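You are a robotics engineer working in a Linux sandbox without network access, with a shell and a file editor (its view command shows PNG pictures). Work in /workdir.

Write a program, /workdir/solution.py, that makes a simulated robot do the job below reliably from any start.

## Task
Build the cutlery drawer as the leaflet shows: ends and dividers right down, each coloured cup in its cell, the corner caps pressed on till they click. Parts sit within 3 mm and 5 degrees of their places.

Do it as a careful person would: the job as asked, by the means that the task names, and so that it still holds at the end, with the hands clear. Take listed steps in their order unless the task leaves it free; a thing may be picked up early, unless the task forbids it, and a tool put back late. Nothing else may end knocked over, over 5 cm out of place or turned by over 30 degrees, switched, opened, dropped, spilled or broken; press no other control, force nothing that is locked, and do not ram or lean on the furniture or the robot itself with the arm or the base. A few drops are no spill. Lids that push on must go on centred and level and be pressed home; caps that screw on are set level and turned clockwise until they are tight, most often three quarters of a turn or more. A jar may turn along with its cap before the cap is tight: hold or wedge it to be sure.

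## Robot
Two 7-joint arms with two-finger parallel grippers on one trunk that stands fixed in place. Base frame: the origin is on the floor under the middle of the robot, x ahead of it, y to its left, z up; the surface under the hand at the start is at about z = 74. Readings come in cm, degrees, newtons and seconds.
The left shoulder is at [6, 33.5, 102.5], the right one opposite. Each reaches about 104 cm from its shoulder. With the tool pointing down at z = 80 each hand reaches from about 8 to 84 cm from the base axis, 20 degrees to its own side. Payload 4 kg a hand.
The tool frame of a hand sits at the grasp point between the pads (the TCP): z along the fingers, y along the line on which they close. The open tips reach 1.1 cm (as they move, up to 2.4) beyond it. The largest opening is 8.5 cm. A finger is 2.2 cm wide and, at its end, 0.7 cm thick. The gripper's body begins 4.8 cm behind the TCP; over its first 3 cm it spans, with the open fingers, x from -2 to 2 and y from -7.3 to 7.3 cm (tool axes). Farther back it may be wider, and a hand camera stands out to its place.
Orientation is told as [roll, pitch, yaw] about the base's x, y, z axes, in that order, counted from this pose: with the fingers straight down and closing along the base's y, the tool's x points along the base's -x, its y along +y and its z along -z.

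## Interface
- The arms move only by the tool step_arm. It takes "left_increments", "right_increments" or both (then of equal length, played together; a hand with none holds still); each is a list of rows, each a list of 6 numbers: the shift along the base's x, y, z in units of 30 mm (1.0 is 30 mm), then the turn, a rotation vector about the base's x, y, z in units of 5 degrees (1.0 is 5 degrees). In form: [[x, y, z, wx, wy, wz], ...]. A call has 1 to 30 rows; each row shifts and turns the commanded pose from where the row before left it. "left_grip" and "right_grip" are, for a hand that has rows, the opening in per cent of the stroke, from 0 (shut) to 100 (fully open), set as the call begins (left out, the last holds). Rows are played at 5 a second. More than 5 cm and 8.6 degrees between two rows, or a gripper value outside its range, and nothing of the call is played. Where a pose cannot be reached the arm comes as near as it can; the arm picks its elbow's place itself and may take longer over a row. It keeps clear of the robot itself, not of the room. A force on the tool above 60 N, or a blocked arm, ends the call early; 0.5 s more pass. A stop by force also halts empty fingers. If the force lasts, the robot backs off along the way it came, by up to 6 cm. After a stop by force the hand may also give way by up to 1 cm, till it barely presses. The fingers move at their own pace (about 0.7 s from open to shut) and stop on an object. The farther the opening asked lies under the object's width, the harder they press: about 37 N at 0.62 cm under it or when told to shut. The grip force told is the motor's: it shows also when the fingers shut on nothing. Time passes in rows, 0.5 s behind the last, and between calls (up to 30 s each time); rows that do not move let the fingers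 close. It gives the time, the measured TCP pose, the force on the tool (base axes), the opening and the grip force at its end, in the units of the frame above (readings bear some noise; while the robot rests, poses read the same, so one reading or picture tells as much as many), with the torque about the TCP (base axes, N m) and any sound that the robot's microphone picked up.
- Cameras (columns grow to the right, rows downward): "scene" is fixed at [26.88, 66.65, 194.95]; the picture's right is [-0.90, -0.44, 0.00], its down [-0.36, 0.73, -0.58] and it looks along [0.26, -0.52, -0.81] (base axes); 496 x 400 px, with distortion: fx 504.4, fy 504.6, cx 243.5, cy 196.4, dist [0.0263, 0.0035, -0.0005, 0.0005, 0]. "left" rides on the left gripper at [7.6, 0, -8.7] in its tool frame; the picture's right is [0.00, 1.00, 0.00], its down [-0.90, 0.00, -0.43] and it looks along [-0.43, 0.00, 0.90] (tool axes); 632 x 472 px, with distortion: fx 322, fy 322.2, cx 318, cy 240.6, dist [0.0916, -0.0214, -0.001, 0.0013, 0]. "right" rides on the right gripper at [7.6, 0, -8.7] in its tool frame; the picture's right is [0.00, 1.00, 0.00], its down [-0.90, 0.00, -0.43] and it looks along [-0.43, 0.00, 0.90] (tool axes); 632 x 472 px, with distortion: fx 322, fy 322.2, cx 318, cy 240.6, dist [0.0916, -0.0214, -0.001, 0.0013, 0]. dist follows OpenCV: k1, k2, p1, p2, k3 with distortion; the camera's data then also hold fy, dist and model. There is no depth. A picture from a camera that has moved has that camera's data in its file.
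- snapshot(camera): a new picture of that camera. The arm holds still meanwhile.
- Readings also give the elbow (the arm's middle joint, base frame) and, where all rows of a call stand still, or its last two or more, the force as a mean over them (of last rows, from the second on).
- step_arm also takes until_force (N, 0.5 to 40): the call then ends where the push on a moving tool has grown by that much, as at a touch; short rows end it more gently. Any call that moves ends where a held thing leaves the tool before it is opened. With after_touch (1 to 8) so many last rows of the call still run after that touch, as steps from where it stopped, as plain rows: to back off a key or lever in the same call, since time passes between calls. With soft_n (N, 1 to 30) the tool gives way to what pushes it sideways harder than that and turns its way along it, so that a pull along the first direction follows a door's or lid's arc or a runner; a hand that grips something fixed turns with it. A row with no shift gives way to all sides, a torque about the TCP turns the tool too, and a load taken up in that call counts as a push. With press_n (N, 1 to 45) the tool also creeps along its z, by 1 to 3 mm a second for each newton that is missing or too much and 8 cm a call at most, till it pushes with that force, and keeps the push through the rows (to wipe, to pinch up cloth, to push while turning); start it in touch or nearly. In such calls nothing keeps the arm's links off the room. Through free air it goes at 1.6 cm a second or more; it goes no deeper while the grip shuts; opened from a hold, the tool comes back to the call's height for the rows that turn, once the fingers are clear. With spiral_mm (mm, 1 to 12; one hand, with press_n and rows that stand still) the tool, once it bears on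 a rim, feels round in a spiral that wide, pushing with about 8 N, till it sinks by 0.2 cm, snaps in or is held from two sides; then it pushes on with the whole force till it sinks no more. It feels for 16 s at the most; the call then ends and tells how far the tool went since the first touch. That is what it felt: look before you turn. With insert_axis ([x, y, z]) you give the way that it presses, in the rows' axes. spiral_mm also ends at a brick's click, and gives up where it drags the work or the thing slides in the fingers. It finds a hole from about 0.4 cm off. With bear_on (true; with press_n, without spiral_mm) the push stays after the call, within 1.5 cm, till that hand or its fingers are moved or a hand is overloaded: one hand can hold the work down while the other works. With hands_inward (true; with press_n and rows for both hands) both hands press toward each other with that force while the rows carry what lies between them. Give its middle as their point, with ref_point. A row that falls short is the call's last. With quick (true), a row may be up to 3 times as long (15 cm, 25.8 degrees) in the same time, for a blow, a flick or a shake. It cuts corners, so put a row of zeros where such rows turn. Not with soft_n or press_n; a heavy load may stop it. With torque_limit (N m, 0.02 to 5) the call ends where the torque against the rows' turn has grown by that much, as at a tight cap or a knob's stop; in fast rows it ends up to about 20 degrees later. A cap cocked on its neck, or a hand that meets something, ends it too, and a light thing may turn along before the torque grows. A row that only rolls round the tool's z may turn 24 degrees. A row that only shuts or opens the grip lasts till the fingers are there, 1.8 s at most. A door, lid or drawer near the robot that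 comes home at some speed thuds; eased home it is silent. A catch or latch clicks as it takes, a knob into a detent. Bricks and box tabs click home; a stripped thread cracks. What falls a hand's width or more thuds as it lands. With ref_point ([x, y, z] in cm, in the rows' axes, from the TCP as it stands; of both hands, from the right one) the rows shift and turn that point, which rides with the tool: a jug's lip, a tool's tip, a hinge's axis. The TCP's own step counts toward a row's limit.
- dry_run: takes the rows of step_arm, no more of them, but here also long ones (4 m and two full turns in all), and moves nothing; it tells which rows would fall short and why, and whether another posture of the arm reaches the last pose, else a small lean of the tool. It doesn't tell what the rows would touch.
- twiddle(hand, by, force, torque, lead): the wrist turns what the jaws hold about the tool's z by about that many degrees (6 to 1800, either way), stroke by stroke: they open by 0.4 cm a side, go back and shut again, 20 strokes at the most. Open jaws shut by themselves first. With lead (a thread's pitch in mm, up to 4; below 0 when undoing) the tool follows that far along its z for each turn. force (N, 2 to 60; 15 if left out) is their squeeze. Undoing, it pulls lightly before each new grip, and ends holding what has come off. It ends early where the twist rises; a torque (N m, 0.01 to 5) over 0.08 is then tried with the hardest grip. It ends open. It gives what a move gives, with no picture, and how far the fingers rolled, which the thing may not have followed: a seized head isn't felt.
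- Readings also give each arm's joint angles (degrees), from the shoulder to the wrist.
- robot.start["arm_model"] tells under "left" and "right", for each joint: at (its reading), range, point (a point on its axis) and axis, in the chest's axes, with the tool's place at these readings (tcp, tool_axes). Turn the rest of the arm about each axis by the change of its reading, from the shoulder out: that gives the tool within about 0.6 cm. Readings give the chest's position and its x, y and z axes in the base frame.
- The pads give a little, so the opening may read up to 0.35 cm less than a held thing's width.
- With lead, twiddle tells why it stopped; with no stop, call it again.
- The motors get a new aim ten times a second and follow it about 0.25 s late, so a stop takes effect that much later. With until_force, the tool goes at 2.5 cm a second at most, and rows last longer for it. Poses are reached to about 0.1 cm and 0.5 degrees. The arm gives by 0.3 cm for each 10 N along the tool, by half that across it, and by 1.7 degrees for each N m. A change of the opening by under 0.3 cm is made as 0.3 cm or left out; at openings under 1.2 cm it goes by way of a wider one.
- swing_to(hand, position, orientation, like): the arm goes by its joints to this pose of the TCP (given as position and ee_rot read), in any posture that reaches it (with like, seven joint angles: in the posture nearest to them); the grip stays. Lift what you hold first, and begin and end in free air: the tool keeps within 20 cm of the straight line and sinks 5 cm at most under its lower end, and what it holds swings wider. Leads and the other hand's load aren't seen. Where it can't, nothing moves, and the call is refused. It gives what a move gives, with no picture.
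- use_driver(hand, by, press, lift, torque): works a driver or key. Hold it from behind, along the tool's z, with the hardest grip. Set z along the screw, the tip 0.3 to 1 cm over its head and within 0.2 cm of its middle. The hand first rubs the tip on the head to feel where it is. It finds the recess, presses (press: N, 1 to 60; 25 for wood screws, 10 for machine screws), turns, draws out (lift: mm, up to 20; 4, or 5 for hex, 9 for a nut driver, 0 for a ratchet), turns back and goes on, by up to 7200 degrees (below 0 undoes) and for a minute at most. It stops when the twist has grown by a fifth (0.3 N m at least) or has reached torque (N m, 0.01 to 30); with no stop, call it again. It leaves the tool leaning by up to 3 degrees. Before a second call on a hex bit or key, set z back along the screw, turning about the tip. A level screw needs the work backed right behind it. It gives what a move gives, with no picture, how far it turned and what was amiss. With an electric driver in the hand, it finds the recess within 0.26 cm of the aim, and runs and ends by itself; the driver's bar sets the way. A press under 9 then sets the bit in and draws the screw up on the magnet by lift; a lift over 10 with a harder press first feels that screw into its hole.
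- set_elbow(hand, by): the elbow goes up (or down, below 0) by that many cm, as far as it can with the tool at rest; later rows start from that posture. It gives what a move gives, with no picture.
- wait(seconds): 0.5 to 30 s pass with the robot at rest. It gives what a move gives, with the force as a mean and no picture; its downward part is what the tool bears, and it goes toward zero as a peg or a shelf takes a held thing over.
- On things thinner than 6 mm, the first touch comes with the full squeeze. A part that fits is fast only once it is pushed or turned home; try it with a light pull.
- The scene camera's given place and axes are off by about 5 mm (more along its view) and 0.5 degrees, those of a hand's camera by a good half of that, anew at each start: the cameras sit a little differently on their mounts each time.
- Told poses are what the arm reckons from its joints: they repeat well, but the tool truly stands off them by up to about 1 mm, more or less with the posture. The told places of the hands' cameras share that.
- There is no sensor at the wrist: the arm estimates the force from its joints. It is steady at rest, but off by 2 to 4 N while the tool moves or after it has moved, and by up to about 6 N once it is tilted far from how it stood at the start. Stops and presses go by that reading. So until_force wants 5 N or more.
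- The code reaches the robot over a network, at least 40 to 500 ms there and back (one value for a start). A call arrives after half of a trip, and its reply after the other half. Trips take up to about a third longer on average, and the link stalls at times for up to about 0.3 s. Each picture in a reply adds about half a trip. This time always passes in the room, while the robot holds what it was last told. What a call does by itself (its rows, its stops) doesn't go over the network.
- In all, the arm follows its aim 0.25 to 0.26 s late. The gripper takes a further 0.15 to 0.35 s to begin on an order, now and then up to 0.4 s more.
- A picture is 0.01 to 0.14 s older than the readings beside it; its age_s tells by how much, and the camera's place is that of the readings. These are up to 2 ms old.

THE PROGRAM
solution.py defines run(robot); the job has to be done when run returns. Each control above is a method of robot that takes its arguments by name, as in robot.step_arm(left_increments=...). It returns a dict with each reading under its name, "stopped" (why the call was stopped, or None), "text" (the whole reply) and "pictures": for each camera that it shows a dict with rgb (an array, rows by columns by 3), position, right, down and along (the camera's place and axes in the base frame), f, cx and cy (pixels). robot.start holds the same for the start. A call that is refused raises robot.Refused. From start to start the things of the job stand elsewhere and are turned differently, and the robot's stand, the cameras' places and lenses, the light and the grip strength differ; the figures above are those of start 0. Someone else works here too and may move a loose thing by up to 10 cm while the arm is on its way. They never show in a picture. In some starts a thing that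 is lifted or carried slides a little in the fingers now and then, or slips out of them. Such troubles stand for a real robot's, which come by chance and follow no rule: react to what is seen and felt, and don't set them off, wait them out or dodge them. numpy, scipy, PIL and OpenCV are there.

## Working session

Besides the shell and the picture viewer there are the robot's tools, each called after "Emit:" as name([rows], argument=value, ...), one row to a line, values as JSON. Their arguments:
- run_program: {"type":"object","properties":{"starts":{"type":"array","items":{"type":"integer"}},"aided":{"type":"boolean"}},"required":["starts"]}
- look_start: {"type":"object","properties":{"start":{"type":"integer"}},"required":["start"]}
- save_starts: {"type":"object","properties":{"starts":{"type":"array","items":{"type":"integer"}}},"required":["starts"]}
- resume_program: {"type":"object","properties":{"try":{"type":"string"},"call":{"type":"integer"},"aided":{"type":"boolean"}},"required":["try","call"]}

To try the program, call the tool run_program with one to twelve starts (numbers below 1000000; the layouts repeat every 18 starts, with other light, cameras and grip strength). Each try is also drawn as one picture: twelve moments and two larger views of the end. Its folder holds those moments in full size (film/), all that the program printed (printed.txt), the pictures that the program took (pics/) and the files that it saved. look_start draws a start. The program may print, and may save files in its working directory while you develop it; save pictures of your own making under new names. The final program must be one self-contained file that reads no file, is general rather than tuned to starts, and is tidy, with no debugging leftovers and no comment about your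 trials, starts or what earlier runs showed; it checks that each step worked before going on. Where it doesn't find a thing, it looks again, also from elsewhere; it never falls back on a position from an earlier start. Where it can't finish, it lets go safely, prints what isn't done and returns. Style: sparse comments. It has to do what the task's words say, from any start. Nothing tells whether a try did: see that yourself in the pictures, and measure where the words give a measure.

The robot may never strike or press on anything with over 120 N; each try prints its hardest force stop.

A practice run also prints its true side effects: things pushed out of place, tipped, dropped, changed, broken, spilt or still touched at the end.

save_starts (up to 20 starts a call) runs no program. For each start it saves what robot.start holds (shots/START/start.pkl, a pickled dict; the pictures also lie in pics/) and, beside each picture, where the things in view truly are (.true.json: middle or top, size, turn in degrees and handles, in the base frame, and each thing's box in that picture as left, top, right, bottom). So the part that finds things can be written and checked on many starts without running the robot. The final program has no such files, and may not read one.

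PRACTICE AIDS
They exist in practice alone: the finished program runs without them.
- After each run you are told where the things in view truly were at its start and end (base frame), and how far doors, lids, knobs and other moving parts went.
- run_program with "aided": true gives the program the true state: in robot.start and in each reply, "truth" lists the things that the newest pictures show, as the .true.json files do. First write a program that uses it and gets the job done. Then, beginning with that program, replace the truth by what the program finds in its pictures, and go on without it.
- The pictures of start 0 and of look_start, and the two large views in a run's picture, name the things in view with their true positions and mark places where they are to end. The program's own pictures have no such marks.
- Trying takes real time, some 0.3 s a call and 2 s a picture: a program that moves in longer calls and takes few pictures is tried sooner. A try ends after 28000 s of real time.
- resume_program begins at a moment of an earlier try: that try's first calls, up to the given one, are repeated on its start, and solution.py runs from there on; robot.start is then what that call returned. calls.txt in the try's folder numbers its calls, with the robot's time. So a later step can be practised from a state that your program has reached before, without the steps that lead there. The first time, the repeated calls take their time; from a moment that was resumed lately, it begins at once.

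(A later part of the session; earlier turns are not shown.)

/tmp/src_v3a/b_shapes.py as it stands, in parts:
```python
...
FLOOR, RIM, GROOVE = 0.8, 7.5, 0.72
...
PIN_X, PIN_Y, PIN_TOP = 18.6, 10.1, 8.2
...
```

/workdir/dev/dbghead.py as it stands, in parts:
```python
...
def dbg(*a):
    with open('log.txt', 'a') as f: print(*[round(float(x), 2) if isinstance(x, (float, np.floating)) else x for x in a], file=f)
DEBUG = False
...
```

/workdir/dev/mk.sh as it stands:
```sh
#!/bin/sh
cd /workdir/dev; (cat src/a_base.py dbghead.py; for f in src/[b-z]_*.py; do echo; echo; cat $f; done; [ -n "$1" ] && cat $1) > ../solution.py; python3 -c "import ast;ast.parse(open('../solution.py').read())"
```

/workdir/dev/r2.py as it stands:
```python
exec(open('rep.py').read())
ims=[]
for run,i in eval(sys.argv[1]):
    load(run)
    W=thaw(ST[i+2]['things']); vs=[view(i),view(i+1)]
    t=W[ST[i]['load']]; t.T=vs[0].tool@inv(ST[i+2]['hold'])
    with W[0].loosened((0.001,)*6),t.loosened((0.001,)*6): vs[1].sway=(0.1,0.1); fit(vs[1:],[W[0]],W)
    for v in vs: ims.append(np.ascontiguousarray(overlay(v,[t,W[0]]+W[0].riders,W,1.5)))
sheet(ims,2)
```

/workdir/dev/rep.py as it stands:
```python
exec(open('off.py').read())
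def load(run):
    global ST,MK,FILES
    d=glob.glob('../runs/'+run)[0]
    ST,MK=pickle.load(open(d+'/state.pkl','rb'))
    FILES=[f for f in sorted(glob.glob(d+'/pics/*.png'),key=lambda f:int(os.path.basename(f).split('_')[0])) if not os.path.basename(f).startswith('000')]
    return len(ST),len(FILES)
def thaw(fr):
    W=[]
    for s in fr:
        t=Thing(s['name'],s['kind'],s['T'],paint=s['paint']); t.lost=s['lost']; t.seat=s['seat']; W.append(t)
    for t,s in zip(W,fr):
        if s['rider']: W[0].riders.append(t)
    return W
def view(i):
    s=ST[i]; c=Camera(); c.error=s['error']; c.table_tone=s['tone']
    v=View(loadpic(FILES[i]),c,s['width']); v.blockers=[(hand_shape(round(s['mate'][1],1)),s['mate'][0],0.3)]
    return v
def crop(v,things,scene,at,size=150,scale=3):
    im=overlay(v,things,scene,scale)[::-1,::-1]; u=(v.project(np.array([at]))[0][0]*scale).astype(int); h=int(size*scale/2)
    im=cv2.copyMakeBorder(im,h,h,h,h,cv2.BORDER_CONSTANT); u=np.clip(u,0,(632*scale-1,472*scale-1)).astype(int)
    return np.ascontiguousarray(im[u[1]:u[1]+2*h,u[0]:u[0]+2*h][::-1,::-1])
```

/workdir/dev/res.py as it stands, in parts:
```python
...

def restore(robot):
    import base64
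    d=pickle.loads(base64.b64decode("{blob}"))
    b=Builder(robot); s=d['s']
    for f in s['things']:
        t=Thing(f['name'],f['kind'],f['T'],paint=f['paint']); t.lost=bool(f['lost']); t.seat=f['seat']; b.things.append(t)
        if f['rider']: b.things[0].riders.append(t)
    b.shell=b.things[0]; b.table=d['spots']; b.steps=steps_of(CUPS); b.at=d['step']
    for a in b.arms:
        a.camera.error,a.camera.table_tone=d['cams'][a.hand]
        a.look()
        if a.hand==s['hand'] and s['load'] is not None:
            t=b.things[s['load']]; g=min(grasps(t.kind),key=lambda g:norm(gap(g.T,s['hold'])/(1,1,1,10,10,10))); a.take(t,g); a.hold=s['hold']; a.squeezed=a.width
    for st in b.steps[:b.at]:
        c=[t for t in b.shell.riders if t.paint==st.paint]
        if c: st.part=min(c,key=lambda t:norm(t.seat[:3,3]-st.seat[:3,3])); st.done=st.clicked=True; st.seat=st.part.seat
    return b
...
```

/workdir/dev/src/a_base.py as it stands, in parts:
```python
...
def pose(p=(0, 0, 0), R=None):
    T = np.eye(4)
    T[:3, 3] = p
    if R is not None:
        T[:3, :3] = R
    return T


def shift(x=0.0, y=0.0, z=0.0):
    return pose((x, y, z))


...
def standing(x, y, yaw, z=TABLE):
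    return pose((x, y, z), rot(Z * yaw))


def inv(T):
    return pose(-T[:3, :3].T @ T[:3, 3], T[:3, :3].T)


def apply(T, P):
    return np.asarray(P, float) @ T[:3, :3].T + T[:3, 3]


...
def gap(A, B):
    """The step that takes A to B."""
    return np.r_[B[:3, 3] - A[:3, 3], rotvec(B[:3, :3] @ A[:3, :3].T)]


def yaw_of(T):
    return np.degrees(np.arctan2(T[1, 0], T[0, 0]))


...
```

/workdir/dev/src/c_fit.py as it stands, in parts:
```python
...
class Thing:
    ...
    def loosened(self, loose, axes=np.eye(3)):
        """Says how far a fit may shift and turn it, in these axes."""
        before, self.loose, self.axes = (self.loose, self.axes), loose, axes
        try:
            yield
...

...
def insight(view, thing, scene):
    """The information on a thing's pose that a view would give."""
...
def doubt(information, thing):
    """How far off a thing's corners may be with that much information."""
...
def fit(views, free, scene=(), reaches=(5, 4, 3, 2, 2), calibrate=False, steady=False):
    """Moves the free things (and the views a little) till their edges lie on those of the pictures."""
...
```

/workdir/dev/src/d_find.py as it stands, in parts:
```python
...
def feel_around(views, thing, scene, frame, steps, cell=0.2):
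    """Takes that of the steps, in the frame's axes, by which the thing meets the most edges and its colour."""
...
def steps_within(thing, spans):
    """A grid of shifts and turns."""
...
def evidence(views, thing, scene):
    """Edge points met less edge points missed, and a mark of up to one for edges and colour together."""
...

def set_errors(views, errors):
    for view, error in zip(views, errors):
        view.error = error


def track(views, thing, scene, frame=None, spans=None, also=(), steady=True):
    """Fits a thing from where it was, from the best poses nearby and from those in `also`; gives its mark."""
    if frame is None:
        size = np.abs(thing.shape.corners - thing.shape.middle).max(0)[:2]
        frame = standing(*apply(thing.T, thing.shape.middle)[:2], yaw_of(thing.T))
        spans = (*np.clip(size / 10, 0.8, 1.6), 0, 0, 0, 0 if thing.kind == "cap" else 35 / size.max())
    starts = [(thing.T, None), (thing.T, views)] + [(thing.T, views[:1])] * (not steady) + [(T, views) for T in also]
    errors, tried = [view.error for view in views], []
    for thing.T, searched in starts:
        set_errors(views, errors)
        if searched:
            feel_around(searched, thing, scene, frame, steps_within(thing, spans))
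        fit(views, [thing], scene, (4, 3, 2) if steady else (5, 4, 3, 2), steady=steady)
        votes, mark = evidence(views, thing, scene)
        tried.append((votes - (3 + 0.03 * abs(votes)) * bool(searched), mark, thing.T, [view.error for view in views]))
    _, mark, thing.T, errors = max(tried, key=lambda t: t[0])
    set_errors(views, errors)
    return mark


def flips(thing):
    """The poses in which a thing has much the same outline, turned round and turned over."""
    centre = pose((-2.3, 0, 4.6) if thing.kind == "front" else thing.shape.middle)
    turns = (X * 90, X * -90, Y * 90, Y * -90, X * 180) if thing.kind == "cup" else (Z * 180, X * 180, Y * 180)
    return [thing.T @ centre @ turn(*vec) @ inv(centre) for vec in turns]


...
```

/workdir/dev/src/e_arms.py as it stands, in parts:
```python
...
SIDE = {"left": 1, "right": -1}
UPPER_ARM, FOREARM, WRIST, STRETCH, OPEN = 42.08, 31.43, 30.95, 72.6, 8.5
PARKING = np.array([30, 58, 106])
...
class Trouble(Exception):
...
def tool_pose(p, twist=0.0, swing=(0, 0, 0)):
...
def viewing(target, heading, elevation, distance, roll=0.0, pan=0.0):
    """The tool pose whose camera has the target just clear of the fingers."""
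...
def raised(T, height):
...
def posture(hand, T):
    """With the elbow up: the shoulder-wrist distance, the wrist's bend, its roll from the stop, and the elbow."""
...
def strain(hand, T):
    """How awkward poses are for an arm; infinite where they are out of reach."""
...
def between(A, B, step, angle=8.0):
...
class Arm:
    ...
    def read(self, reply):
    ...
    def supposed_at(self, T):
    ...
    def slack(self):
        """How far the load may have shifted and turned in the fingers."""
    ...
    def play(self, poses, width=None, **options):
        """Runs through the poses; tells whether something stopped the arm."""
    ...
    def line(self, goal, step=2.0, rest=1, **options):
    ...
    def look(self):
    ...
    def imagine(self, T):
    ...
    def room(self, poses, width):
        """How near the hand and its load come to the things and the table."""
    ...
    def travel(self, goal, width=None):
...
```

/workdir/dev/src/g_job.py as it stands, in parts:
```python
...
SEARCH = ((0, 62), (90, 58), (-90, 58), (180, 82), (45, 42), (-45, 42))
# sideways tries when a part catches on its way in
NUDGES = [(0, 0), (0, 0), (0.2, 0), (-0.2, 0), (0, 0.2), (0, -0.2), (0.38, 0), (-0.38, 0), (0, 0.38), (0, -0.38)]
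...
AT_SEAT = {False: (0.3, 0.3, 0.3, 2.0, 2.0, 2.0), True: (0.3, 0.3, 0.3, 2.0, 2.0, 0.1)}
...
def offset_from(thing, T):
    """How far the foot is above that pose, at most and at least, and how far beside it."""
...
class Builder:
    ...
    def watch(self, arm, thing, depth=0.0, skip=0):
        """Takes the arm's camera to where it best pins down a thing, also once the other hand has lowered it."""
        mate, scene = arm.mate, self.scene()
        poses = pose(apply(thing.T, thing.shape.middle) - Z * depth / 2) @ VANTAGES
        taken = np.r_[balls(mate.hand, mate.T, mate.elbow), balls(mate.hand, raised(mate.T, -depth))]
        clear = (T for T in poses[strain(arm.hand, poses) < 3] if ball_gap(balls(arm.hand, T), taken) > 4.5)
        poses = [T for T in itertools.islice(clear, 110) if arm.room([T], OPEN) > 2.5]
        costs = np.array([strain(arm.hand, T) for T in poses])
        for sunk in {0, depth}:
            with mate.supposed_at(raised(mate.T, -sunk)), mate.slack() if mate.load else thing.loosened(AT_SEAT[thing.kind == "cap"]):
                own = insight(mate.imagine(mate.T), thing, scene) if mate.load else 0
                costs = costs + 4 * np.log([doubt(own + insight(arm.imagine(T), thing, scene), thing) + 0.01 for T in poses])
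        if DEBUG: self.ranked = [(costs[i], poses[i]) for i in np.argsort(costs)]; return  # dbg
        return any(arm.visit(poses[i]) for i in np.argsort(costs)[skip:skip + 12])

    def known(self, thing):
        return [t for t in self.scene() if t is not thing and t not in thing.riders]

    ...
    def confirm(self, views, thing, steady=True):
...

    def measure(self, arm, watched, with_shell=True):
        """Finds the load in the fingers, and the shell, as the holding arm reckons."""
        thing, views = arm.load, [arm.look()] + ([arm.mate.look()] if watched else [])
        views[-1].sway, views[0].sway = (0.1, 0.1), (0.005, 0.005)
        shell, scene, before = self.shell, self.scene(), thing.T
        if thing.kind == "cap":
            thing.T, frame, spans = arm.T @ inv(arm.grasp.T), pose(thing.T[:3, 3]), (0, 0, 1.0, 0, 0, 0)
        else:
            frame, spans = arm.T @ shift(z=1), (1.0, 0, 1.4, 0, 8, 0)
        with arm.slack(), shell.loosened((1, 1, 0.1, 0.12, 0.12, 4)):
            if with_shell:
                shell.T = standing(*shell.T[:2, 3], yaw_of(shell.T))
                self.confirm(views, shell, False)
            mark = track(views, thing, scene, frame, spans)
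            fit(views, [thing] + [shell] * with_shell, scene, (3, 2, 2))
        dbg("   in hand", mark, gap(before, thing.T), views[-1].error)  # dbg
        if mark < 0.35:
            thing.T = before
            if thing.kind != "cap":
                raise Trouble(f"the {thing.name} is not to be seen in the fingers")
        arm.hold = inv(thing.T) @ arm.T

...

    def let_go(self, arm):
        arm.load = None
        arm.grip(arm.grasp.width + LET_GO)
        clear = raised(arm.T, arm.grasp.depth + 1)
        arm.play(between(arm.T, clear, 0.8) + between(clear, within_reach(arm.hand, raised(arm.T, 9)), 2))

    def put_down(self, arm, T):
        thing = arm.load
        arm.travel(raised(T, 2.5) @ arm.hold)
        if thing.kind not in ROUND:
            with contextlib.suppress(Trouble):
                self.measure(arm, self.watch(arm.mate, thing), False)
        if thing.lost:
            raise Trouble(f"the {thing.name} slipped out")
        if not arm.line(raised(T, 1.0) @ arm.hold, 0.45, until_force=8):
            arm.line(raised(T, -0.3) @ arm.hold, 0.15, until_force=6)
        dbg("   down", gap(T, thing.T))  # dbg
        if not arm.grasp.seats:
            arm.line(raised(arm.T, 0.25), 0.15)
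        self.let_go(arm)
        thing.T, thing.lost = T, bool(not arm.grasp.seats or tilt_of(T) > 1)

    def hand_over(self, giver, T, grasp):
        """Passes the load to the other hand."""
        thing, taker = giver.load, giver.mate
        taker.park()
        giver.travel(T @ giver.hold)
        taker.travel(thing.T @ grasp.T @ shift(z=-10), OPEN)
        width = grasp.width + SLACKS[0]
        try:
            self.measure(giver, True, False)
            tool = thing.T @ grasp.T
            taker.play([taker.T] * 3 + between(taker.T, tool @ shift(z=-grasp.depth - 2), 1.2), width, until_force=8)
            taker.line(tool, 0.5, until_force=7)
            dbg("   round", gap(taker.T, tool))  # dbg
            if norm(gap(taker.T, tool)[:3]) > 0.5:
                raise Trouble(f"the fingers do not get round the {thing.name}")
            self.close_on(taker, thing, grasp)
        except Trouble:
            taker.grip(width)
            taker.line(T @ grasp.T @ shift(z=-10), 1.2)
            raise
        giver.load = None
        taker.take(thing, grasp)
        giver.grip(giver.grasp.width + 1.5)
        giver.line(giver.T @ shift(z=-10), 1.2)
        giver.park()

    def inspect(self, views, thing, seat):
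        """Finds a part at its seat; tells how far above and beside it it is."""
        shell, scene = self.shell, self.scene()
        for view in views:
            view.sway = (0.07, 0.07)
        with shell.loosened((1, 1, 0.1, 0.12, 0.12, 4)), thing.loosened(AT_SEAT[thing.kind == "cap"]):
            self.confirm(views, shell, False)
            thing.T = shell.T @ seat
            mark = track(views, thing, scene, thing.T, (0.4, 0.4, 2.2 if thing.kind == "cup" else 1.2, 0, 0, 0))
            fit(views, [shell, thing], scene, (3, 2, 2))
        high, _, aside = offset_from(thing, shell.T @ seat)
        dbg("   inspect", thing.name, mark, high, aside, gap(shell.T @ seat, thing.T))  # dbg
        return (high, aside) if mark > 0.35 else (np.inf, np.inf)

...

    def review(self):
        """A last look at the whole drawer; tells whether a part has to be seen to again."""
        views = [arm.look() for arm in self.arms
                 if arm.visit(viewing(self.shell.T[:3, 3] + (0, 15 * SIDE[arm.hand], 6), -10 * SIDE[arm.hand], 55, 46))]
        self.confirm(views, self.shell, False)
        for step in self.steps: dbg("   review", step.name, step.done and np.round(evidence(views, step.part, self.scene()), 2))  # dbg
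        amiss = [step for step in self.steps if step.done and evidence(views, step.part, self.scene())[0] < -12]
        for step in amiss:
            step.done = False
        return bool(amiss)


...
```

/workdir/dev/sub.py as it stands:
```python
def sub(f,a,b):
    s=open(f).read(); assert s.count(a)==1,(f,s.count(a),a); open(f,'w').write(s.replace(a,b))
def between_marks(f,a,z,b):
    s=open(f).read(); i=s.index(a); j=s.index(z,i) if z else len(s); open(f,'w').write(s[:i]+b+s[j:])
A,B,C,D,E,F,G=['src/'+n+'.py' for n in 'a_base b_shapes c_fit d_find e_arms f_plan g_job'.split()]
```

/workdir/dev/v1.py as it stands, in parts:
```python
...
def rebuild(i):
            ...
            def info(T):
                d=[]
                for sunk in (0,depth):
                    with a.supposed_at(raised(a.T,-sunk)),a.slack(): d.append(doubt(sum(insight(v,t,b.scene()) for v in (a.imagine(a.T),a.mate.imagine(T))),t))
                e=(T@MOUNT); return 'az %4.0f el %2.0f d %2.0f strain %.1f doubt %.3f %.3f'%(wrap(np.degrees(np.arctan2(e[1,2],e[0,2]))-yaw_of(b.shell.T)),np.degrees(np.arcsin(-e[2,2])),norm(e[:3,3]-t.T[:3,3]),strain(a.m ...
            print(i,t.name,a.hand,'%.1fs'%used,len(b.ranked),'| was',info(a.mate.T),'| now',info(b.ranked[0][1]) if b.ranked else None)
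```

```bash
cd /workdir/dev; cp -r src /tmp/src_v3b; cat > /tmp/e1.py <<'EOF'
exec(open('sub.py').read())
between_marks(D,'def track(views','def flips(','''def best_fit(views, free, scene, steady=False, wide=(3, 2, 2)):
    """Fits narrowly, lest a shadow draw the edges off, and widely; keeps the better and gives its votes."""
    poses, errors, tried = [t.T for t in free], [view.error for view in views], []
    for reaches in ((2, 2, 2), wide):
        restore(free, poses, views, errors)
        fit(views, free, scene, reaches, steady=steady)
        tried.append((sum(evidence(views, t, scene)[0] for t in free), [t.T for t in free], [view.error for view in views]))
    votes, poses, errors = max(tried, key=lambda t: t[0])
    restore(free, poses, views, errors)
    return votes


def track(views, thing, scene, frame=None, spans=None, also=(), steady=True):
    """Fits a thing from where it was, from the best poses nearby and from those in `also`; gives its mark."""
    if frame is None:
        size = np.abs(thing.shape.corners - thing.shape.middle).max(0)[:2]
        frame = standing(*apply(thing.T, thing.shape.middle)[:2], yaw_of(thing.T))
        spans = (*np.clip(size / 10, 0.8, 1.6), 0, 0, 0, 0 if thing.kind == "cap" else 35 / size.max())
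    starts = [(thing.T, None), (thing.T, views)] + [(thing.T, views[:1])] * (not steady) + [(T, views) for T in also]
    errors, tried = [view.error for view in views], []
    for T, searched in starts:
        restore([thing], [T], views, errors)
        if searched:
            feel_around(searched, thing, scene, frame, steps_within(thing, spans))
        votes = best_fit(views, [thing], scene, steady, (4, 3, 2) if steady else (5, 4, 3, 2))
        tried.append((votes - (3 + 0.03 * abs(votes)) * bool(searched), thing.T, [view.error for view in views]))
    _, T, errors = max(tried, key=lambda t: t[0])
    restore([thing], [T], views, errors)
    return evidence(views, thing, scene)[1]


''')
between_marks(D,'def set_errors(','def best_fit(','''def put_back(things, poses, views, errors):
    for thing, T in zip(things, poses):
        thing.T = T
    for view, error in zip(views, errors):
        view.error = error


''')
s=open(D).read().replace('restore(','put_back('); open(D,'w').write(s)

between_marks(G,'    def measure(self','    def let_go(','''    def measure(self, arm, watched, play=0.0):
        """Finds the load in the fingers, and the shell if it has that much play, as the holding arm reckons."""
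        thing, views = arm.load, [arm.look()] + ([arm.mate.look()] if watched else [])
        views[-1].sway, views[0].sway = (0.1, 0.1), (0.005, 0.005)
        shell, scene, before = self.shell, self.scene(), thing.T
        if thing.kind == "cap":
            thing.T, frame, spans = arm.T @ inv(arm.grasp.T), pose(thing.T[:3, 3]), (0, 0, 1.0, 0, 0, 0)
        else:
            frame, spans = arm.T @ shift(z=1), (1.0, 0, 1.4, 0, 8, 0)
        with arm.slack(), shell.loosened((play, play, 0.1, 0.12, 0.12, 4 * play)):
            shell.T = standing(*shell.T[:2, 3], yaw_of(shell.T))
            if play > 0.5:
                self.confirm(views, shell, False)
            elif play:
                best_fit(views, [shell], scene)
            mark = track(views, thing, scene, frame, spans)
            best_fit(views, [thing] + [shell] * bool(play), scene)
        dbg("   in hand", mark, gap(before, thing.T), views[-1].error, shell.T[:3, 3])  # dbg
        if mark < 0.35:
            thing.T = before
            if thing.kind != "cap":
                raise Trouble(f"the {thing.name} is not to be seen in the fingers")
        arm.hold = inv(thing.T) @ arm.T

    def set_in(self, arm, place):
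        """Lowers the load to a pose in the shell's axes, stage by stage under both cameras."""
        thing, nudges, goal = arm.load, iter(NUDGES[1:]), place
        entry = (PIN_TOP if thing.kind == "cap" else RIM) - goal[2, 3]
        stages = {"cap": (-0.9,), "cup": (entry - 2, 0), "long": (entry - 0.9, 3.1, 1.6, -0.35)}.get(thing.kind, (entry - 0.9, 2.5, -0.35))
        stopped, guided, tolerance, was = False, False, 0.11, np.inf

        def aim(height):
            T = raised(self.shell.T @ goal, height)
            if guided:
                T[:2, 3] = thing.T[:2, 3] + np.clip(T[:2, 3] - thing.T[:2, 3], -0.1, 0.1)
            return T @ arm.hold

        arm.travel(aim(entry + 2.2))
        watched = self.watch(arm.mate, thing, entry + 1.6, 3 * len(thing.mishaps) - 3)
        for _ in range(26):
            # between its walls a part cannot be beside its place, whatever the little that shows of the shell says
            guided = thing.kind != "cap" and offset_from(thing, self.shell.T @ goal)[0] < entry - 0.5
            self.measure(arm, watched, 0.1 if guided else 1.0)
            high, low, aside = offset_from(thing, self.shell.T @ goal)
            dbg("   at", high, low, aside, gap(thing.T, self.shell.T @ goal))  # dbg
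            if guided and high < (0.35 if thing.kind == "cup" else 0.14 + 0.1 * stopped) and aside < 1.0:
                return
            outside = low > entry - 0.25 or thing.kind == "cap"
            if low < entry + 0.3 and (outside or aside > 0.6 + 0.4 * guided):
                arm.line(raised(arm.T, entry + 0.8 - low), 0.8)
                goal, guided = shift(*next(nudges, NUDGES[0])) @ place, False
                height = entry + 0.8
            elif outside and high < entry + 1.3 and aside < tolerance and high - low < 2 * tolerance:
                height = stages[0]
            elif outside:
                height, tolerance = entry + 0.8, tolerance + 0.025
            elif stopped and (high > was - 0.3 or not guided) or high - low > (0.9 if thing.kind == "long" else 0.5):
                height = high + 0.9
            else:
                height = next(h for h in stages if h < low - 0.6 or h == stages[-1])
            if posture(arm.hand, aim(height))[0] > STRETCH + 0.7:
                raise Trouble(f"the place of the {thing.name} is out of reach")
            was = high
            if height > high - 0.2 or height > entry:
                stopped = arm.line(aim(height), 0.8, 2)
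                continue
            brink = aim(min(low, max(height + 0.9, 0.9 if thing.kind == "cap" else 0.4)))
            stopped = arm.play(between(arm.T, brink, 0.45) + between(brink, aim(height), 0.15) + [aim(height)],
                               until_force=12 if guided else 8)
            if thing.kind == "cap": dbg("   cap at", offset_from(thing, self.shell.T @ goal))  # dbg
            if thing.kind == "cap" and ("snap" in arm.heard or offset_from(thing, self.shell.T @ goal)[0] < 0.3):
                return
        raise Trouble(f"the {thing.name} does not go in")

''')
sub(G,'self.measure(arm, self.watch(arm.mate, thing), False)','self.measure(arm, self.watch(arm.mate, thing))')
sub(G,'self.measure(giver, True, False)','self.measure(giver, True)')
sub(G,'            fit(views, [shell, thing], scene, (3, 2, 2))','            best_fit(views, [shell, thing], scene)')
between_marks(G,'    def review(self)','        for step in self.steps: dbg("   review"','''    def review(self):
        """A last look at the whole drawer; tells whether a part has to be seen to again."""
        views = []
        for arm in self.arms:
            side = SIDE[arm.hand]
            poses = [viewing(self.shell.T[:3, 3] + (0, aside * side, 6), heading * side, elevation, distance)
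                     for aside, heading, elevation, distance in REVIEWS]
            if any(map(arm.visit, poses)):
                views.append(arm.look())
        self.confirm(views, self.shell, False)
''')
sub(G,'# sideways tries when','REVIEWS = list(itertools.product((15, 20), (-10, 15, -35), (55, 45, 65), (46, 40)))\n# sideways tries when')
EOF
python3 /tmp/e1.py; ./mk.sh; cat off.py; python3 - <<'EOF'
exec(open('v1.py').read().split("if __name__")[0])
for run in ['031_start55','031_start54','031_start59']:
    load(run); b,a=rebuild(len(ST)-1); print(b.shell.T[:3,3],yaw_of(b.shell.T))
    for arm in b.arms:
        side=SIDE[arm.hand]; arm.mate.T=tool_pose(PARKING*(1,-side,1),180); arm.mate.elbow=posture(arm.mate.hand,arm.mate.T)[3]
        print([(round(float(strain(arm.hand,T)),1),round(arm.room([T],OPEN),1)) for T in [viewing(b.shell.T[:3,3]+(0,s*side,6),h*side,e,d) for s,h,e,d in REVIEWS]])
EOF
```

```text
# offline helpers: exec the sources, load survey data with truth
import os
os.environ['OMP_NUM_THREADS']='1'; os.environ['OPENBLAS_NUM_THREADS']='1'
import glob
exec(''.join(open(f).read() for f in ['src/a_base.py','dbghead.py']+sorted(glob.glob('src/[b-z]_*.py'))))
exec(open('dbg.py').read())
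cv2.setNumThreads(1)
KIND={'drawer shell':'shell','drawer back':'back','cutlery drawer front':'front','cross divider':'cross','long divider':'long','drawer cup':'cup','corner cap':'cap','long stand':'long stand','short stand':'short stand'}
SURVEYS=sorted(glob.glob('../runs/01[89]_*')+glob.glob('../runs/020_*'),key=lambda d:int(d.split('start')[1])%18)
def truth(layout):
    th={}
    for f in sorted(glob.glob(f'../shots/{layout}/pics/*.true.json')):
        for t in json.load(open(f))['things']: th[(t['name'],tuple(t['centre']))]=t
    out=[]
    for a in th.values():
        k=KIND[a['name']]; T=standing(a['centre'][0],a['centre'][1],a['yaw'],a['foot_top_z'][0])
        if k=='front': T=T@shift(2.9)
        out.append(Thing(k,k,T))
    return out
def survey_views(d,first=1):
    cams={h:Camera() for h in HANDS}; vs=[]
    for f in sorted(glob.glob(d+'/pics/*.png')):
        h=f.split('_')[-1][:-4]
        if h=='scene' or int(os.path.basename(f)[:3])<first: continue
        vs.append(View(loadpic(f),cams[h],8.5)); vs[-1].file=f
        if not cams[h].error.any(): find_pads(vs[-1]); fit(vs[-1:],[],reaches=(3,2),calibrate=True)
    return vs[:8] if first else vs[:10]
[65.513 -1.957 74.056] -84.78957238569188
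[(inf, 3.0), (inf, 3.0), (2.3, 3.0), (2.3, 3.0), (inf, 3.0), (inf, 3.0), (0.6, 3.0), (0.6, 3.0), (0.1, 3.0), (0.2, 3.0), (inf, 3.0), (2.7, 3.0), (1.9, 3.0), (2.0, 3.0), (1.3, 3.0), (1.4, 3.0), (inf, 3.0), (3.8, 3.0), (inf, 3.0), (inf, 3.0), (inf, 3.0), (inf, 3.0), (inf, 3.0), (inf, 3.0), (0.8, 3.0), (0.9, 3.0), (0.3, 3.0), (0.3, 3.0), (inf, 3.0), (2.0, 3.0), (1.5, 3.0), (1.6, 3.0), (0.8, 3.0), (0.9, 3.0), (inf, 3.0), (2.6, 3.0)]
[(inf, 3.0), (inf, 3.0), (inf, 3.0), (inf, 3.0), (inf, 3.0), (inf, 3.0), (0.7, 3.0), (0.8, 3.0), (0.2, 3.0), (0.3, 3.0), (inf, 3.0), (2.1, 3.0), (1.6, 3.0), (1.6, 3.0), (0.9, 3.0), (1.0, 3.0), (inf, 3.0), (2.8, 3.0), (inf, 3.0), (inf, 3.0), (inf, 3.0), (inf, 3.0), (inf, 3.0), (inf, 3.0), (1.0, 3.0), (1.1, 3.0), (0.4, 3.0), (0.5, 3.0), (inf, 3.0), (1.9, 3.0), (1.2, 3.0), (1.2, 3.0), (0.6, 3.0), (0.6, 3.0), (inf, 3.0), (2.0, 3.0)]
[ 71.12  -11.059  73.987] -90.27163972120496
[(3.0, 3.0), (2.5, 3.0), (1.7, 3.0), (1.8, 3.0), (inf, 3.0), (inf, 3.0), (inf, 3.0), (2.4, 3.0), (0.1, 3.0), (0.1, 3.0), (inf, 3.0), (inf, 3.0), (inf, 3.0), (inf, 3.0), (2.2, 3.0), (2.3, 3.0), (inf, 3.0), (inf, 3.0), (inf, 3.0), (inf, 3.0), (2.2, 3.0), (2.2, 3.0), (inf, 3.0), (inf, 3.0), (2.0, 3.0), (1.1, 3.0), (0.2, 3.0), (0.2, 3.0), (inf, 3.0), (inf, 3.0), (2.3, 3.0), (2.2, 3.0), (1.7, 3.0), (1.7, 3.0), (inf, 3.0), (inf, 3.0)]
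[(inf, 3.0), (inf, 3.0), (inf, 3.0), (inf, 3.0), (inf, 3.0), (inf, 3.0), (1.5, 3.0), (1.5, 3.0), (0.8, 3.0), (0.9, 3.0), (inf, 3.0), (inf, 3.0), (0.9, 3.0), (1.0, 3.0), (0.4, 3.0), (0.4, 3.0), (inf, 3.0), (inf, 3.0), (inf, 3.0), (inf, 3.0), (inf, 3.0), (inf, 3.0), (inf, 3.0), (inf, 3.0), (1.9, 3.0), (1.9, 3.0), (1.2, 3.0), (1.3, 3.0), (inf, 3.0), (inf, 3.0), (0.7, 3.0), (0.7, 3.0), (0.2, 3.0), (0.2, 3.0), (inf, 3.0), (inf, 3.0)]
[51.477 -5.068 73.942] 87.42371616802242
[(1.6, 3.0), (1.7, 3.0), (0.8, 3.0), (0.9, 3.0), (2.1, 3.0), (2.2, 3.0), (0.1, 3.0), (0.2, 3.0), (0.0, 3.0), (0.0, 3.0), (0.5, 3.0), (0.5, 3.0), (inf, 3.0), (inf, 3.0), (2.3, 3.0), (2.3, 3.0), (inf, 3.0), (inf, 3.0), (2.2, 3.0), (2.3, 3.0), (1.4, 3.0), (1.5, 3.0), (inf, 3.0), (inf, 3.0), (0.3, 3.0), (0.3, 3.0), (0.0, 3.0), (0.0, 3.0), (0.7, 3.0), (0.8, 3.0), (2.1, 3.0), (2.2, 3.0), (1.3, 3.0), (1.4, 3.0), (inf, 3.0), (inf, 3.0)]
[(inf, 3.0), (inf, 3.0), (2.4, 3.0), (inf, 3.0), (inf, 3.0), (inf, 3.0), (0.5, 3.0), (0.6, 3.0), (0.0, 3.0), (0.1, 3.0), (1.0, 3.0), (1.1, 3.0), (1.5, 3.0), (1.5, 3.0), (0.6, 3.0), (0.7, 3.0), (2.0, 3.0), (2.1, 3.0), (inf, 3.0), (inf, 3.0), (inf, 3.0), (inf, 3.0), (inf, 3.0), (inf, 3.0), (0.8, 3.0), (0.9, 3.0), (0.1, 3.0), (0.2, 3.0), (1.4, 3.0), (1.5, 3.0), (0.9, 3.0), (1.0, 3.0), (0.2, 3.0), (0.3, 3.0), (1.5, 3.0), (1.6, 3.0)]
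```

```bash
cd /workdir/dev; cat > /tmp/e2.py <<'EOF'
exec(open('sub.py').read())
between_marks(G,'        views = []\n        for arm in self.arms:\n            side = SIDE[arm.hand]\n            poses = [viewing(self.shell','        for step in self.steps: dbg("   review"','''        views = []
        for arm in self.arms:
            side = SIDE[arm.hand]
            poses = [viewing(self.shell.T[:3, 3] + (0, aside * side, 6), heading * side, elevation, 46)
                     for aside, heading, elevation in itertools.product((15, 20), (-10, 15, 35), (45, 55))]
            if any(map(arm.visit, sorted(poses, key=lambda T: strain(arm.hand, T)))):
                views.append(arm.look())
        if views:
            self.confirm(views, self.shell, False)
''')
sub(G,'REVIEWS = list(itertools.product((15, 20), (-10, 15, -35), (55, 45, 65), (46, 40)))\n','')
EOF
python3 /tmp/e2.py; ./mk.sh; cat > m4.py <<'EOF'
# replays measure on saved views: m4.py RUN "[holder view indices]" play
exec(open('v1.py').read().split("if __name__")[0])
def dbg(*a): print(*[round(float(x), 2) if isinstance(x, (float, np.floating)) else x for x in a])
load(sys.argv[1])
for i in eval(sys.argv[2]):
    b,a=rebuild(i); a.load.T=a.T@inv(a.hold)
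    a.look=lambda:view(i); a.mate.look=lambda:view(i+1)
    t0=time.time(); s0=b.shell.T; b.measure(a,True,float(sys.argv[3])); print(i,a.load.name,'z %.2f'%(a.load.T[2,3]-b.shell.T[2,3]),'shell',gap(s0,b.shell.T),'%.1fs'%(time.time()-t0))
EOF
python3 m4.py 031_start55 "range(82,104,2)" 0.1; python3 m4.py 031_start59 "[40,42,44,56,68]" 0.1;  python3 m4.py 031_start59 "[36,38,44]" 1
```

```text
   in hand 0.92 [ 0.062 -0.125 -0.008 -0.505 -0.579  0.006] [ 0.001 -0.069  0.039 -0.058 -0.026  0.058] [65.502 -2.012 73.997]
82 long divider z 9.72 shell [ 0.018 -0.048  0.013 -0.153  0.122  0.052] 1.4s
   in hand 0.94 [ 0.006  0.009  0.011 -0.022 -0.081 -0.003] [-0.006 -0.061  0.059 -0.04  -0.035  0.047] [65.496 -1.989 74.012]
84 long divider z 8.29 shell [-0.007  0.025  0.015  0.02  -0.009 -0.004] 1.3s
   in hand 0.85 [ 0.001 -0.    -0.008  0.032  0.006 -0.028] [ 0.003 -0.04   0.071 -0.052 -0.042  0.057] [65.51  -1.978 74.027]
86 long divider z 6.60 shell [ 0.014  0.012  0.014 -0.026  0.001  0.01 ] 1.2s
   in hand 0.93 [ 0.007 -0.006 -0.007  0.067 -0.062  0.036] [-0.007 -0.08   0.038 -0.059 -0.031  0.087] [65.52  -2.015 74.002]
88 long divider z 3.87 shell [ 0.011 -0.036 -0.025  0.026 -0.097  0.046] 1.2s
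   in hand 0.94 [-0.009  0.024  0.023 -0.029  0.065 -0.006] [-0.012 -0.06   0.06  -0.057 -0.029  0.048] [65.509 -2.001 74.021]
90 long divider z 2.42 shell [-0.013  0.018  0.022  0.016  0.018 -0.014] 1.1s
   in hand 0.94 [-0.027  0.035  0.274  0.743  0.466 -0.077] [-0.042 -0.039  0.101 -0.054 -0.021  0.09 ] [65.481 -1.962 74.061]
92 long divider z 3.56 shell [ 0.001 -0.02   0.011 -0.002  0.007  0.031] 1.2s
   in hand 0.94 [-0.006  0.004 -0.001  0.024  0.088  0.019] [-0.026 -0.032  0.06  -0.036 -0.025  0.04 ] [65.494 -1.961 74.014]
94 long divider z 2.42 shell [-0.015  0.036 -0.014  0.013  0.02  -0.03 ] 1.1s
   in hand 0.95 [-0.029  0.028  0.206  0.844  0.531 -0.015] [-0.044 -0.039  0.091 -0.036 -0.024  0.072] [65.467 -1.966 74.051]
96 long divider z 3.54 shell [ 0.002 -0.03   0.005 -0.041 -0.009 -0.006] 1.1s
   in hand 0.91 [-0.012  0.006 -0.011  0.044  0.121 -0.006] [-0.003 -0.068  0.056 -0.04  -0.032  0.065] [65.508 -1.99  74.015]
98 long divider z 4.79 shell [ 0.012  0.011  0.001  0.004  0.012 -0.012] 1.2s
   in hand 0.92 [ 0.002  0.007  0.022 -0.055  0.003  0.017] [ 0.012 -0.073  0.033 -0.044 -0.039  0.069] [65.529 -2.003 73.993]
100 long divider z 3.88 shell [ 0.02  -0.007 -0.021  0.013 -0.008  0.02 ] 1.2s
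   in hand 0.92 [-0.007  0.053  0.012 -0.026 -0.014 -0.018] [-0.01  -0.04   0.045 -0.042 -0.035  0.047] [65.502 -1.972 74.005]
102 long divider z 2.40 shell [-0.035  0.042  0.022  0.009  0.016 -0.009] 1.2s
   in hand 0.69 [ 0.098 -0.043  0.025 -0.239 -0.073 -0.044] [ 0.094 -0.167 -0.006  0.005 -0.155 -0.004] [51.985 -4.479 74.004]
40 front z 6.60 shell [ 0.064 -0.028  0.041 -0.077 -0.077 -0.054] 0.9s
   in hand 0.84 [-0.015  0.055 -0.012  0.259 -0.054 -0.151] [ 0.071 -0.114 -0.031 -0.05  -0.069 -0.016] [51.941 -4.404 73.904]
42 front z 3.28 shell [ 0.046 -0.004  0.021  0.064 -0.029 -0.076] 0.9s
   in hand 0.69 [-0.082  0.026 -0.024  0.107 -0.139 -0.101] [ 0.048 -0.146  0.017 -0.054 -0.097  0.018] [51.869 -4.393 73.919]
44 front z 0.77 shell [-0.037 -0.059 -0.    -0.035 -0.011 -0.1  ] 0.9s
   in hand 0.82 [-0.013  0.087  0.027  0.555 -0.008 -0.156] [ 0.075 -0.122 -0.    -0.063 -0.086  0.014] [51.838 -4.355 73.93 ]
56 front z 3.29 shell [0.051 0.044 0.018 0.004 0.009 0.108] 0.9s
   in hand 0.74 [-0.005  0.067  0.019  0.416  0.059  0.008] [ 0.047 -0.097 -0.004 -0.076 -0.112  0.015] [51.745 -4.554 73.894]
68 front z 0.81 shell [ 0.017 -0.054 -0.04  -0.03  -0.058  0.082] 0.9s
   seen -1 shell [51.909 -4.336 73.976] 86.84 0.86
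   in hand 0.75 [-0.137 -0.042 -0.024 -0.257 -0.095  0.023] [ 0.059 -0.12  -0.038 -0.027 -0.079  0.022] [51.904 -4.417 73.966]
36 front z 9.88 shell [ 0.001 -0.078 -0.038  0.207 -0.098  0.098] 1.4s
   seen -1 shell [51.944 -4.359 73.957] 86.92 0.9
   in hand 0.77 [-0.01   0.012 -0.007  0.065 -0.009 -0.004] [ 0.058 -0.18  -0.026  0.01  -0.087 -0.006] [51.921 -4.452 73.963]
38 front z 8.25 shell [ 0.02  -0.026 -0.004 -0.067  0.029 -0.061] 1.4s
   seen -1 shell [51.718 -4.864 73.978] 86.86 0.88
   in hand 0.71 [-0.121  0.065 -0.039  0.342 -0.096 -0.107] [ 0.03  -0.111  0.026 -0.181 -0.042  0.007] [51.745 -5.303 73.953]
44 front z 0.72 shell [-0.161 -0.969  0.034  0.101 -0.066  0.005] 1.4s
```

```bash
cd /workdir/dev; python3 r2.py "[('031_start59',38),('031_start59',44)]"
```

```text
(no output)
```

View /workdir/pics/z.png

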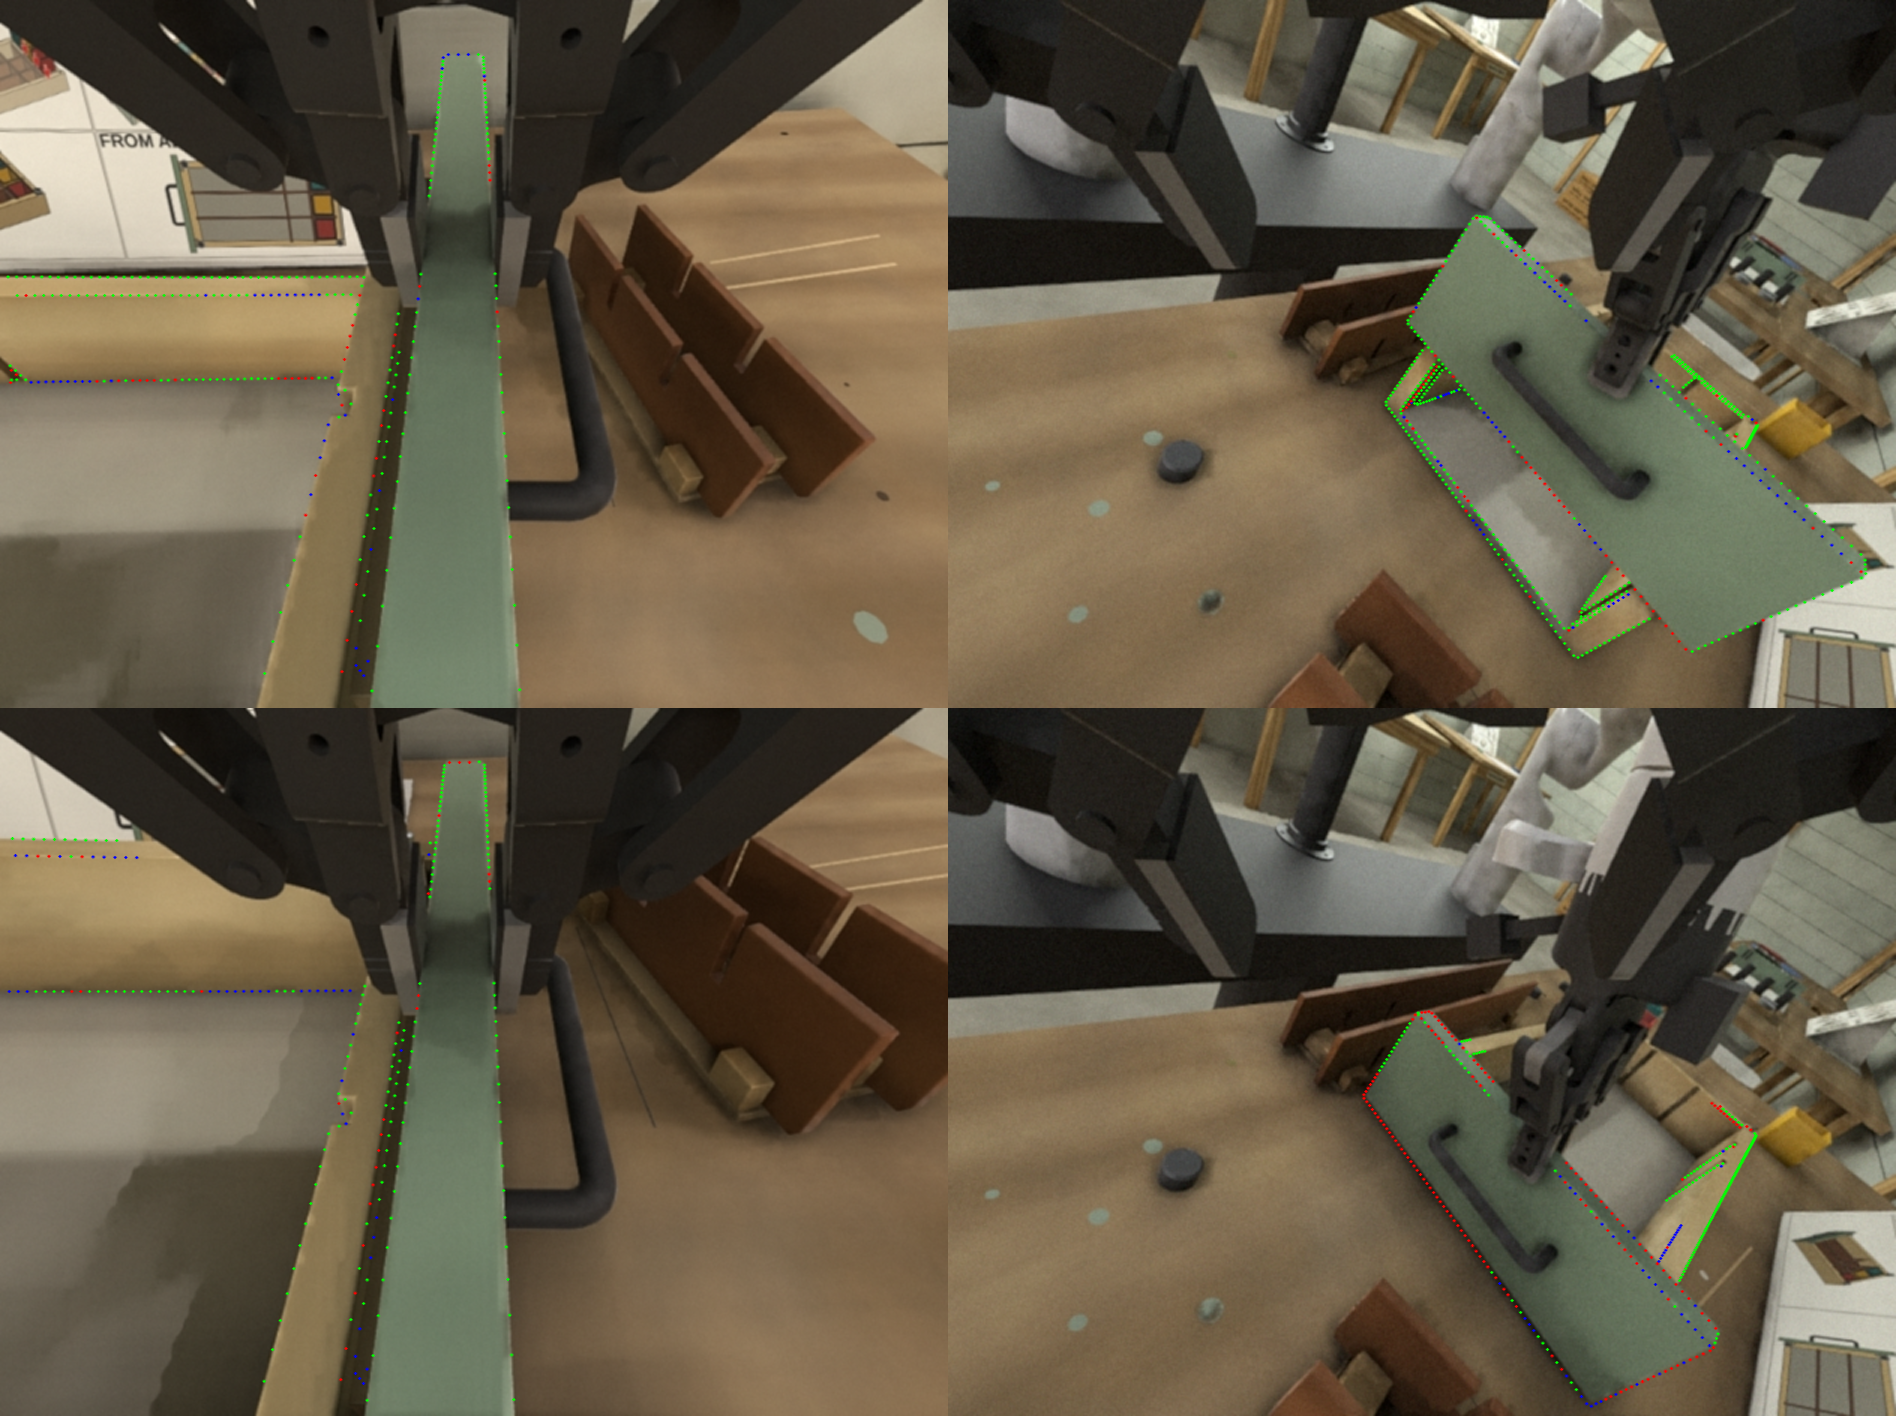

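```bash
cd /workdir/dev; cat > /tmp/e3.py <<'EOF'
exec(open('sub.py').read())
between_marks(G,'        costs = np.array([strain(arm.hand, T) for T in poses])','        if DEBUG: self.ranked','''        costs = np.array([strain(arm.hand, T) for T in poses])

        def doubts(what):
            own = insight(mate.imagine(mate.T), what, scene) if mate.load else 0
            return np.array([doubt(own + insight(arm.imagine(T), what, scene), what) for T in poses])

        for sunk in {0, depth}:
            with mate.supposed_at(raised(mate.T, -sunk)), mate.slack() if mate.load else thing.loosened(AT_SEAT[thing.kind == "cap"]):
                costs = costs + 4 * np.log(doubts(thing) + (doubts(self.shell) if sunk < depth else 0) + 0.01)
''')
sub('v1.py',"return 'az %4.0f el %2.0f d %2.0f strain %.1f doubt %.3f %.3f'","d.append(doubt(sum(insight(v,b.shell,b.scene()) for v in (a.imagine(a.T),a.mate.imagine(T))),b.shell)); return 'az %4.0f el %2.0f d %2.0f strain %.1f doubt %.3f %.3f shell %.3f'")
sub('v1.py',"for v in (a.imagine(a.T),a.mate.imagine(T))),t))","for v in (a.imagine(a.T),a.mate.imagine(T))),t))")
EOF
python3 /tmp/e3.py; sed -i 's/sum(insight(v,t,b.scene()) for v in (a.imagine(a.T),a.mate.imagine(T))),t))/sum(insight(v,t,b.scene()) for v in (a.imagine(a.T),a.mate.imagine(T))),t))/' v1.py; ./mk.sh; python3 v1.py 031_start59 031_start57 2>&1 | cut -c1-220
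```

```text
22 back right 3.1s 110 | was az -162 el 26 d 32 strain 0.0 doubt 0.044 0.057 shell 0.034 | now az -162 el 26 d 32 strain 0.0 doubt 0.044 0.056 shell 0.034
36 front left 3.1s 110 | was az   27 el 33 d 33 strain 0.0 doubt 0.034 0.039 shell 0.053 | now az  -47 el 24 d 36 strain 0.0 doubt 0.036 0.041 shell 0.041
102 cross divider right 2.9s 110 | was az -163 el 34 d 31 strain 0.0 doubt 0.049 0.067 shell 0.033 | now az -163 el 34 d 31 strain 0.0 doubt 0.049 0.067 shell 0.034
116 cross divider right 2.9s 110 | was az -163 el 26 d 31 strain 0.0 doubt 0.050 0.062 shell 0.035 | now az -163 el 26 d 31 strain 0.0 doubt 0.050 0.062 shell 0.035
130 long divider right 2.9s 110 | was az -113 el 21 d 30 strain 0.0 doubt 0.050 0.076 shell 0.040 | now az -113 el 21 d 30 strain 0.0 doubt 0.050 0.076 shell 0.040
146 long divider right 2.9s 110 | was az  -89 el 26 d 32 strain 0.0 doubt 0.054 0.087 shell 0.035 | now az  -90 el 26 d 32 strain 0.0 doubt 0.054 0.087 shell 0.034
162 teal cup left 2.2s 110 | was az  -62 el 25 d 32 strain 0.0 doubt 0.038 0.060 shell 0.051 | now az -101 el 31 d 39 strain 0.0 doubt 0.039 0.059 shell 0.045
174 yellow cup left 2.1s 110 | was az  -62 el 25 d 32 strain 0.0 doubt 0.038 0.058 shell 0.049 | now az -101 el 31 d 39 strain 0.0 doubt 0.039 0.058 shell 0.037
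186 red cup left 2.1s 110 | was az  -15 el 31 d 37 strain 0.0 doubt 0.042 0.069 shell 0.051 | now az -101 el 31 d 39 strain 0.0 doubt 0.042 0.073 shell 0.032
198 corner cap right 2.2s 110 | was az  -73 el 49 d 46 strain 0.0 doubt 0.060 0.061 shell 0.049 | now az  -91 el 23 d 40 strain 0.0 doubt 0.059 0.059 shell 0.036
209 corner cap right 2.1s 110 | was az -120 el 22 d 34 strain 0.0 doubt 0.087 0.089 shell 0.045 | now az  -77 el 28 d 46 strain 0.0 doubt 0.073 0.086 shell 0.041
220 corner cap right 1.5s 110 | was az  180 el 13 d 42 strain 0.0 doubt 0.074 0.076 shell 1.000 | now az -159 el 27 d 39 strain 0.0 doubt 0.074 0.077 shell 0.055
231 corner cap right 1.4s 110 | was az -123 el 17 d 35 strain 0.1 doubt 0.069 0.069 shell 0.108 | now az  -96 el 38 d 46 strain 0.0 doubt 0.071 0.072 shell 0.042
12 back right 3.2s 110 | was az -154 el 26 d 32 strain 0.0 doubt 0.046 0.057 shell 0.034 | now az -154 el 26 d 32 strain 0.0 doubt 0.046 0.057 shell 0.034
26 front right 3.4s 110 | was az -154 el 26 d 30 strain 0.2 doubt 0.027 0.032 shell 0.044 | now az -154 el 26 d 30 strain 0.2 doubt 0.027 0.032 shell 0.044
40 cross divider right 2.8s 110 | was az -154 el 26 d 31 strain 0.0 doubt 0.046 0.068 shell 0.034 | now az -154 el 26 d 31 strain 0.0 doubt 0.045 0.066 shell 0.034
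54 cross divider right 2.8s 110 | was az -154 el 26 d 32 strain 0.0 doubt 0.045 0.058 shell 0.034 | now az -154 el 26 d 31 strain 0.0 doubt 0.045 0.058 shell 0.033
68 long divider right 3.0s 110 | was az -104 el 21 d 30 strain 0.4 doubt 0.045 0.095 shell 0.036 | now az  -76 el 28 d 33 strain 0.1 doubt 0.060 0.086 shell 0.035
84 long divider right 2.8s 110 | was az -104 el 21 d 30 strain 0.8 doubt 0.045 0.082 shell 0.045 | now az  -80 el 26 d 32 strain 0.0 doubt 0.055 0.076 shell 0.033
100 teal cup left 2.2s 110 | was az  -10 el 17 d 31 strain 0.0 doubt 0.040 0.067 shell 0.051 | now az  -97 el 30 d 38 strain 0.0 doubt 0.041 0.060 shell 0.043
112 yellow cup left 2.2s 110 | was az  -10 el 17 d 31 strain 0.0 doubt 0.058 0.072 shell 0.041 | now az  -11 el 16 d 30 strain 0.0 doubt 0.058 0.072 shell 0.040
124 red cup left 2.0s 110 | was az   36 el 33 d 31 strain 0.0 doubt 0.053 0.083 shell 0.044 | now az   36 el 33 d 30 strain 0.0 doubt 0.053 0.081 shell 0.043
136 corner cap left 1.6s 110 | was az  -64 el 26 d 32 strain 0.4 doubt 0.056 0.057 shell 0.046 | now az  -91 el 31 d 39 strain 0.0 doubt 0.059 0.060 shell 0.036
147 corner cap left 1.4s 110 | was az -104 el 33 d 42 strain 0.0 doubt 0.072 0.081 shell 0.031 | now az -104 el 33 d 42 strain 0.0 doubt 0.072 0.081 shell 0.031
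166 corner cap right 1.5s 110 | was az -171 el 13 d 41 strain 0.0 doubt 0.071 0.073 shell 0.144 | now az -104 el 21 d 30 strain 0.0 doubt 0.072 0.073 shell 0.052
177 corner cap right 1.3s 110 | was az -160 el 22 d 46 strain 0.0 doubt 0.058 0.063 shell 0.157 | now az  166 el 36 d 43 strain 0.3 doubt 0.056 0.061 shell 0.053
```

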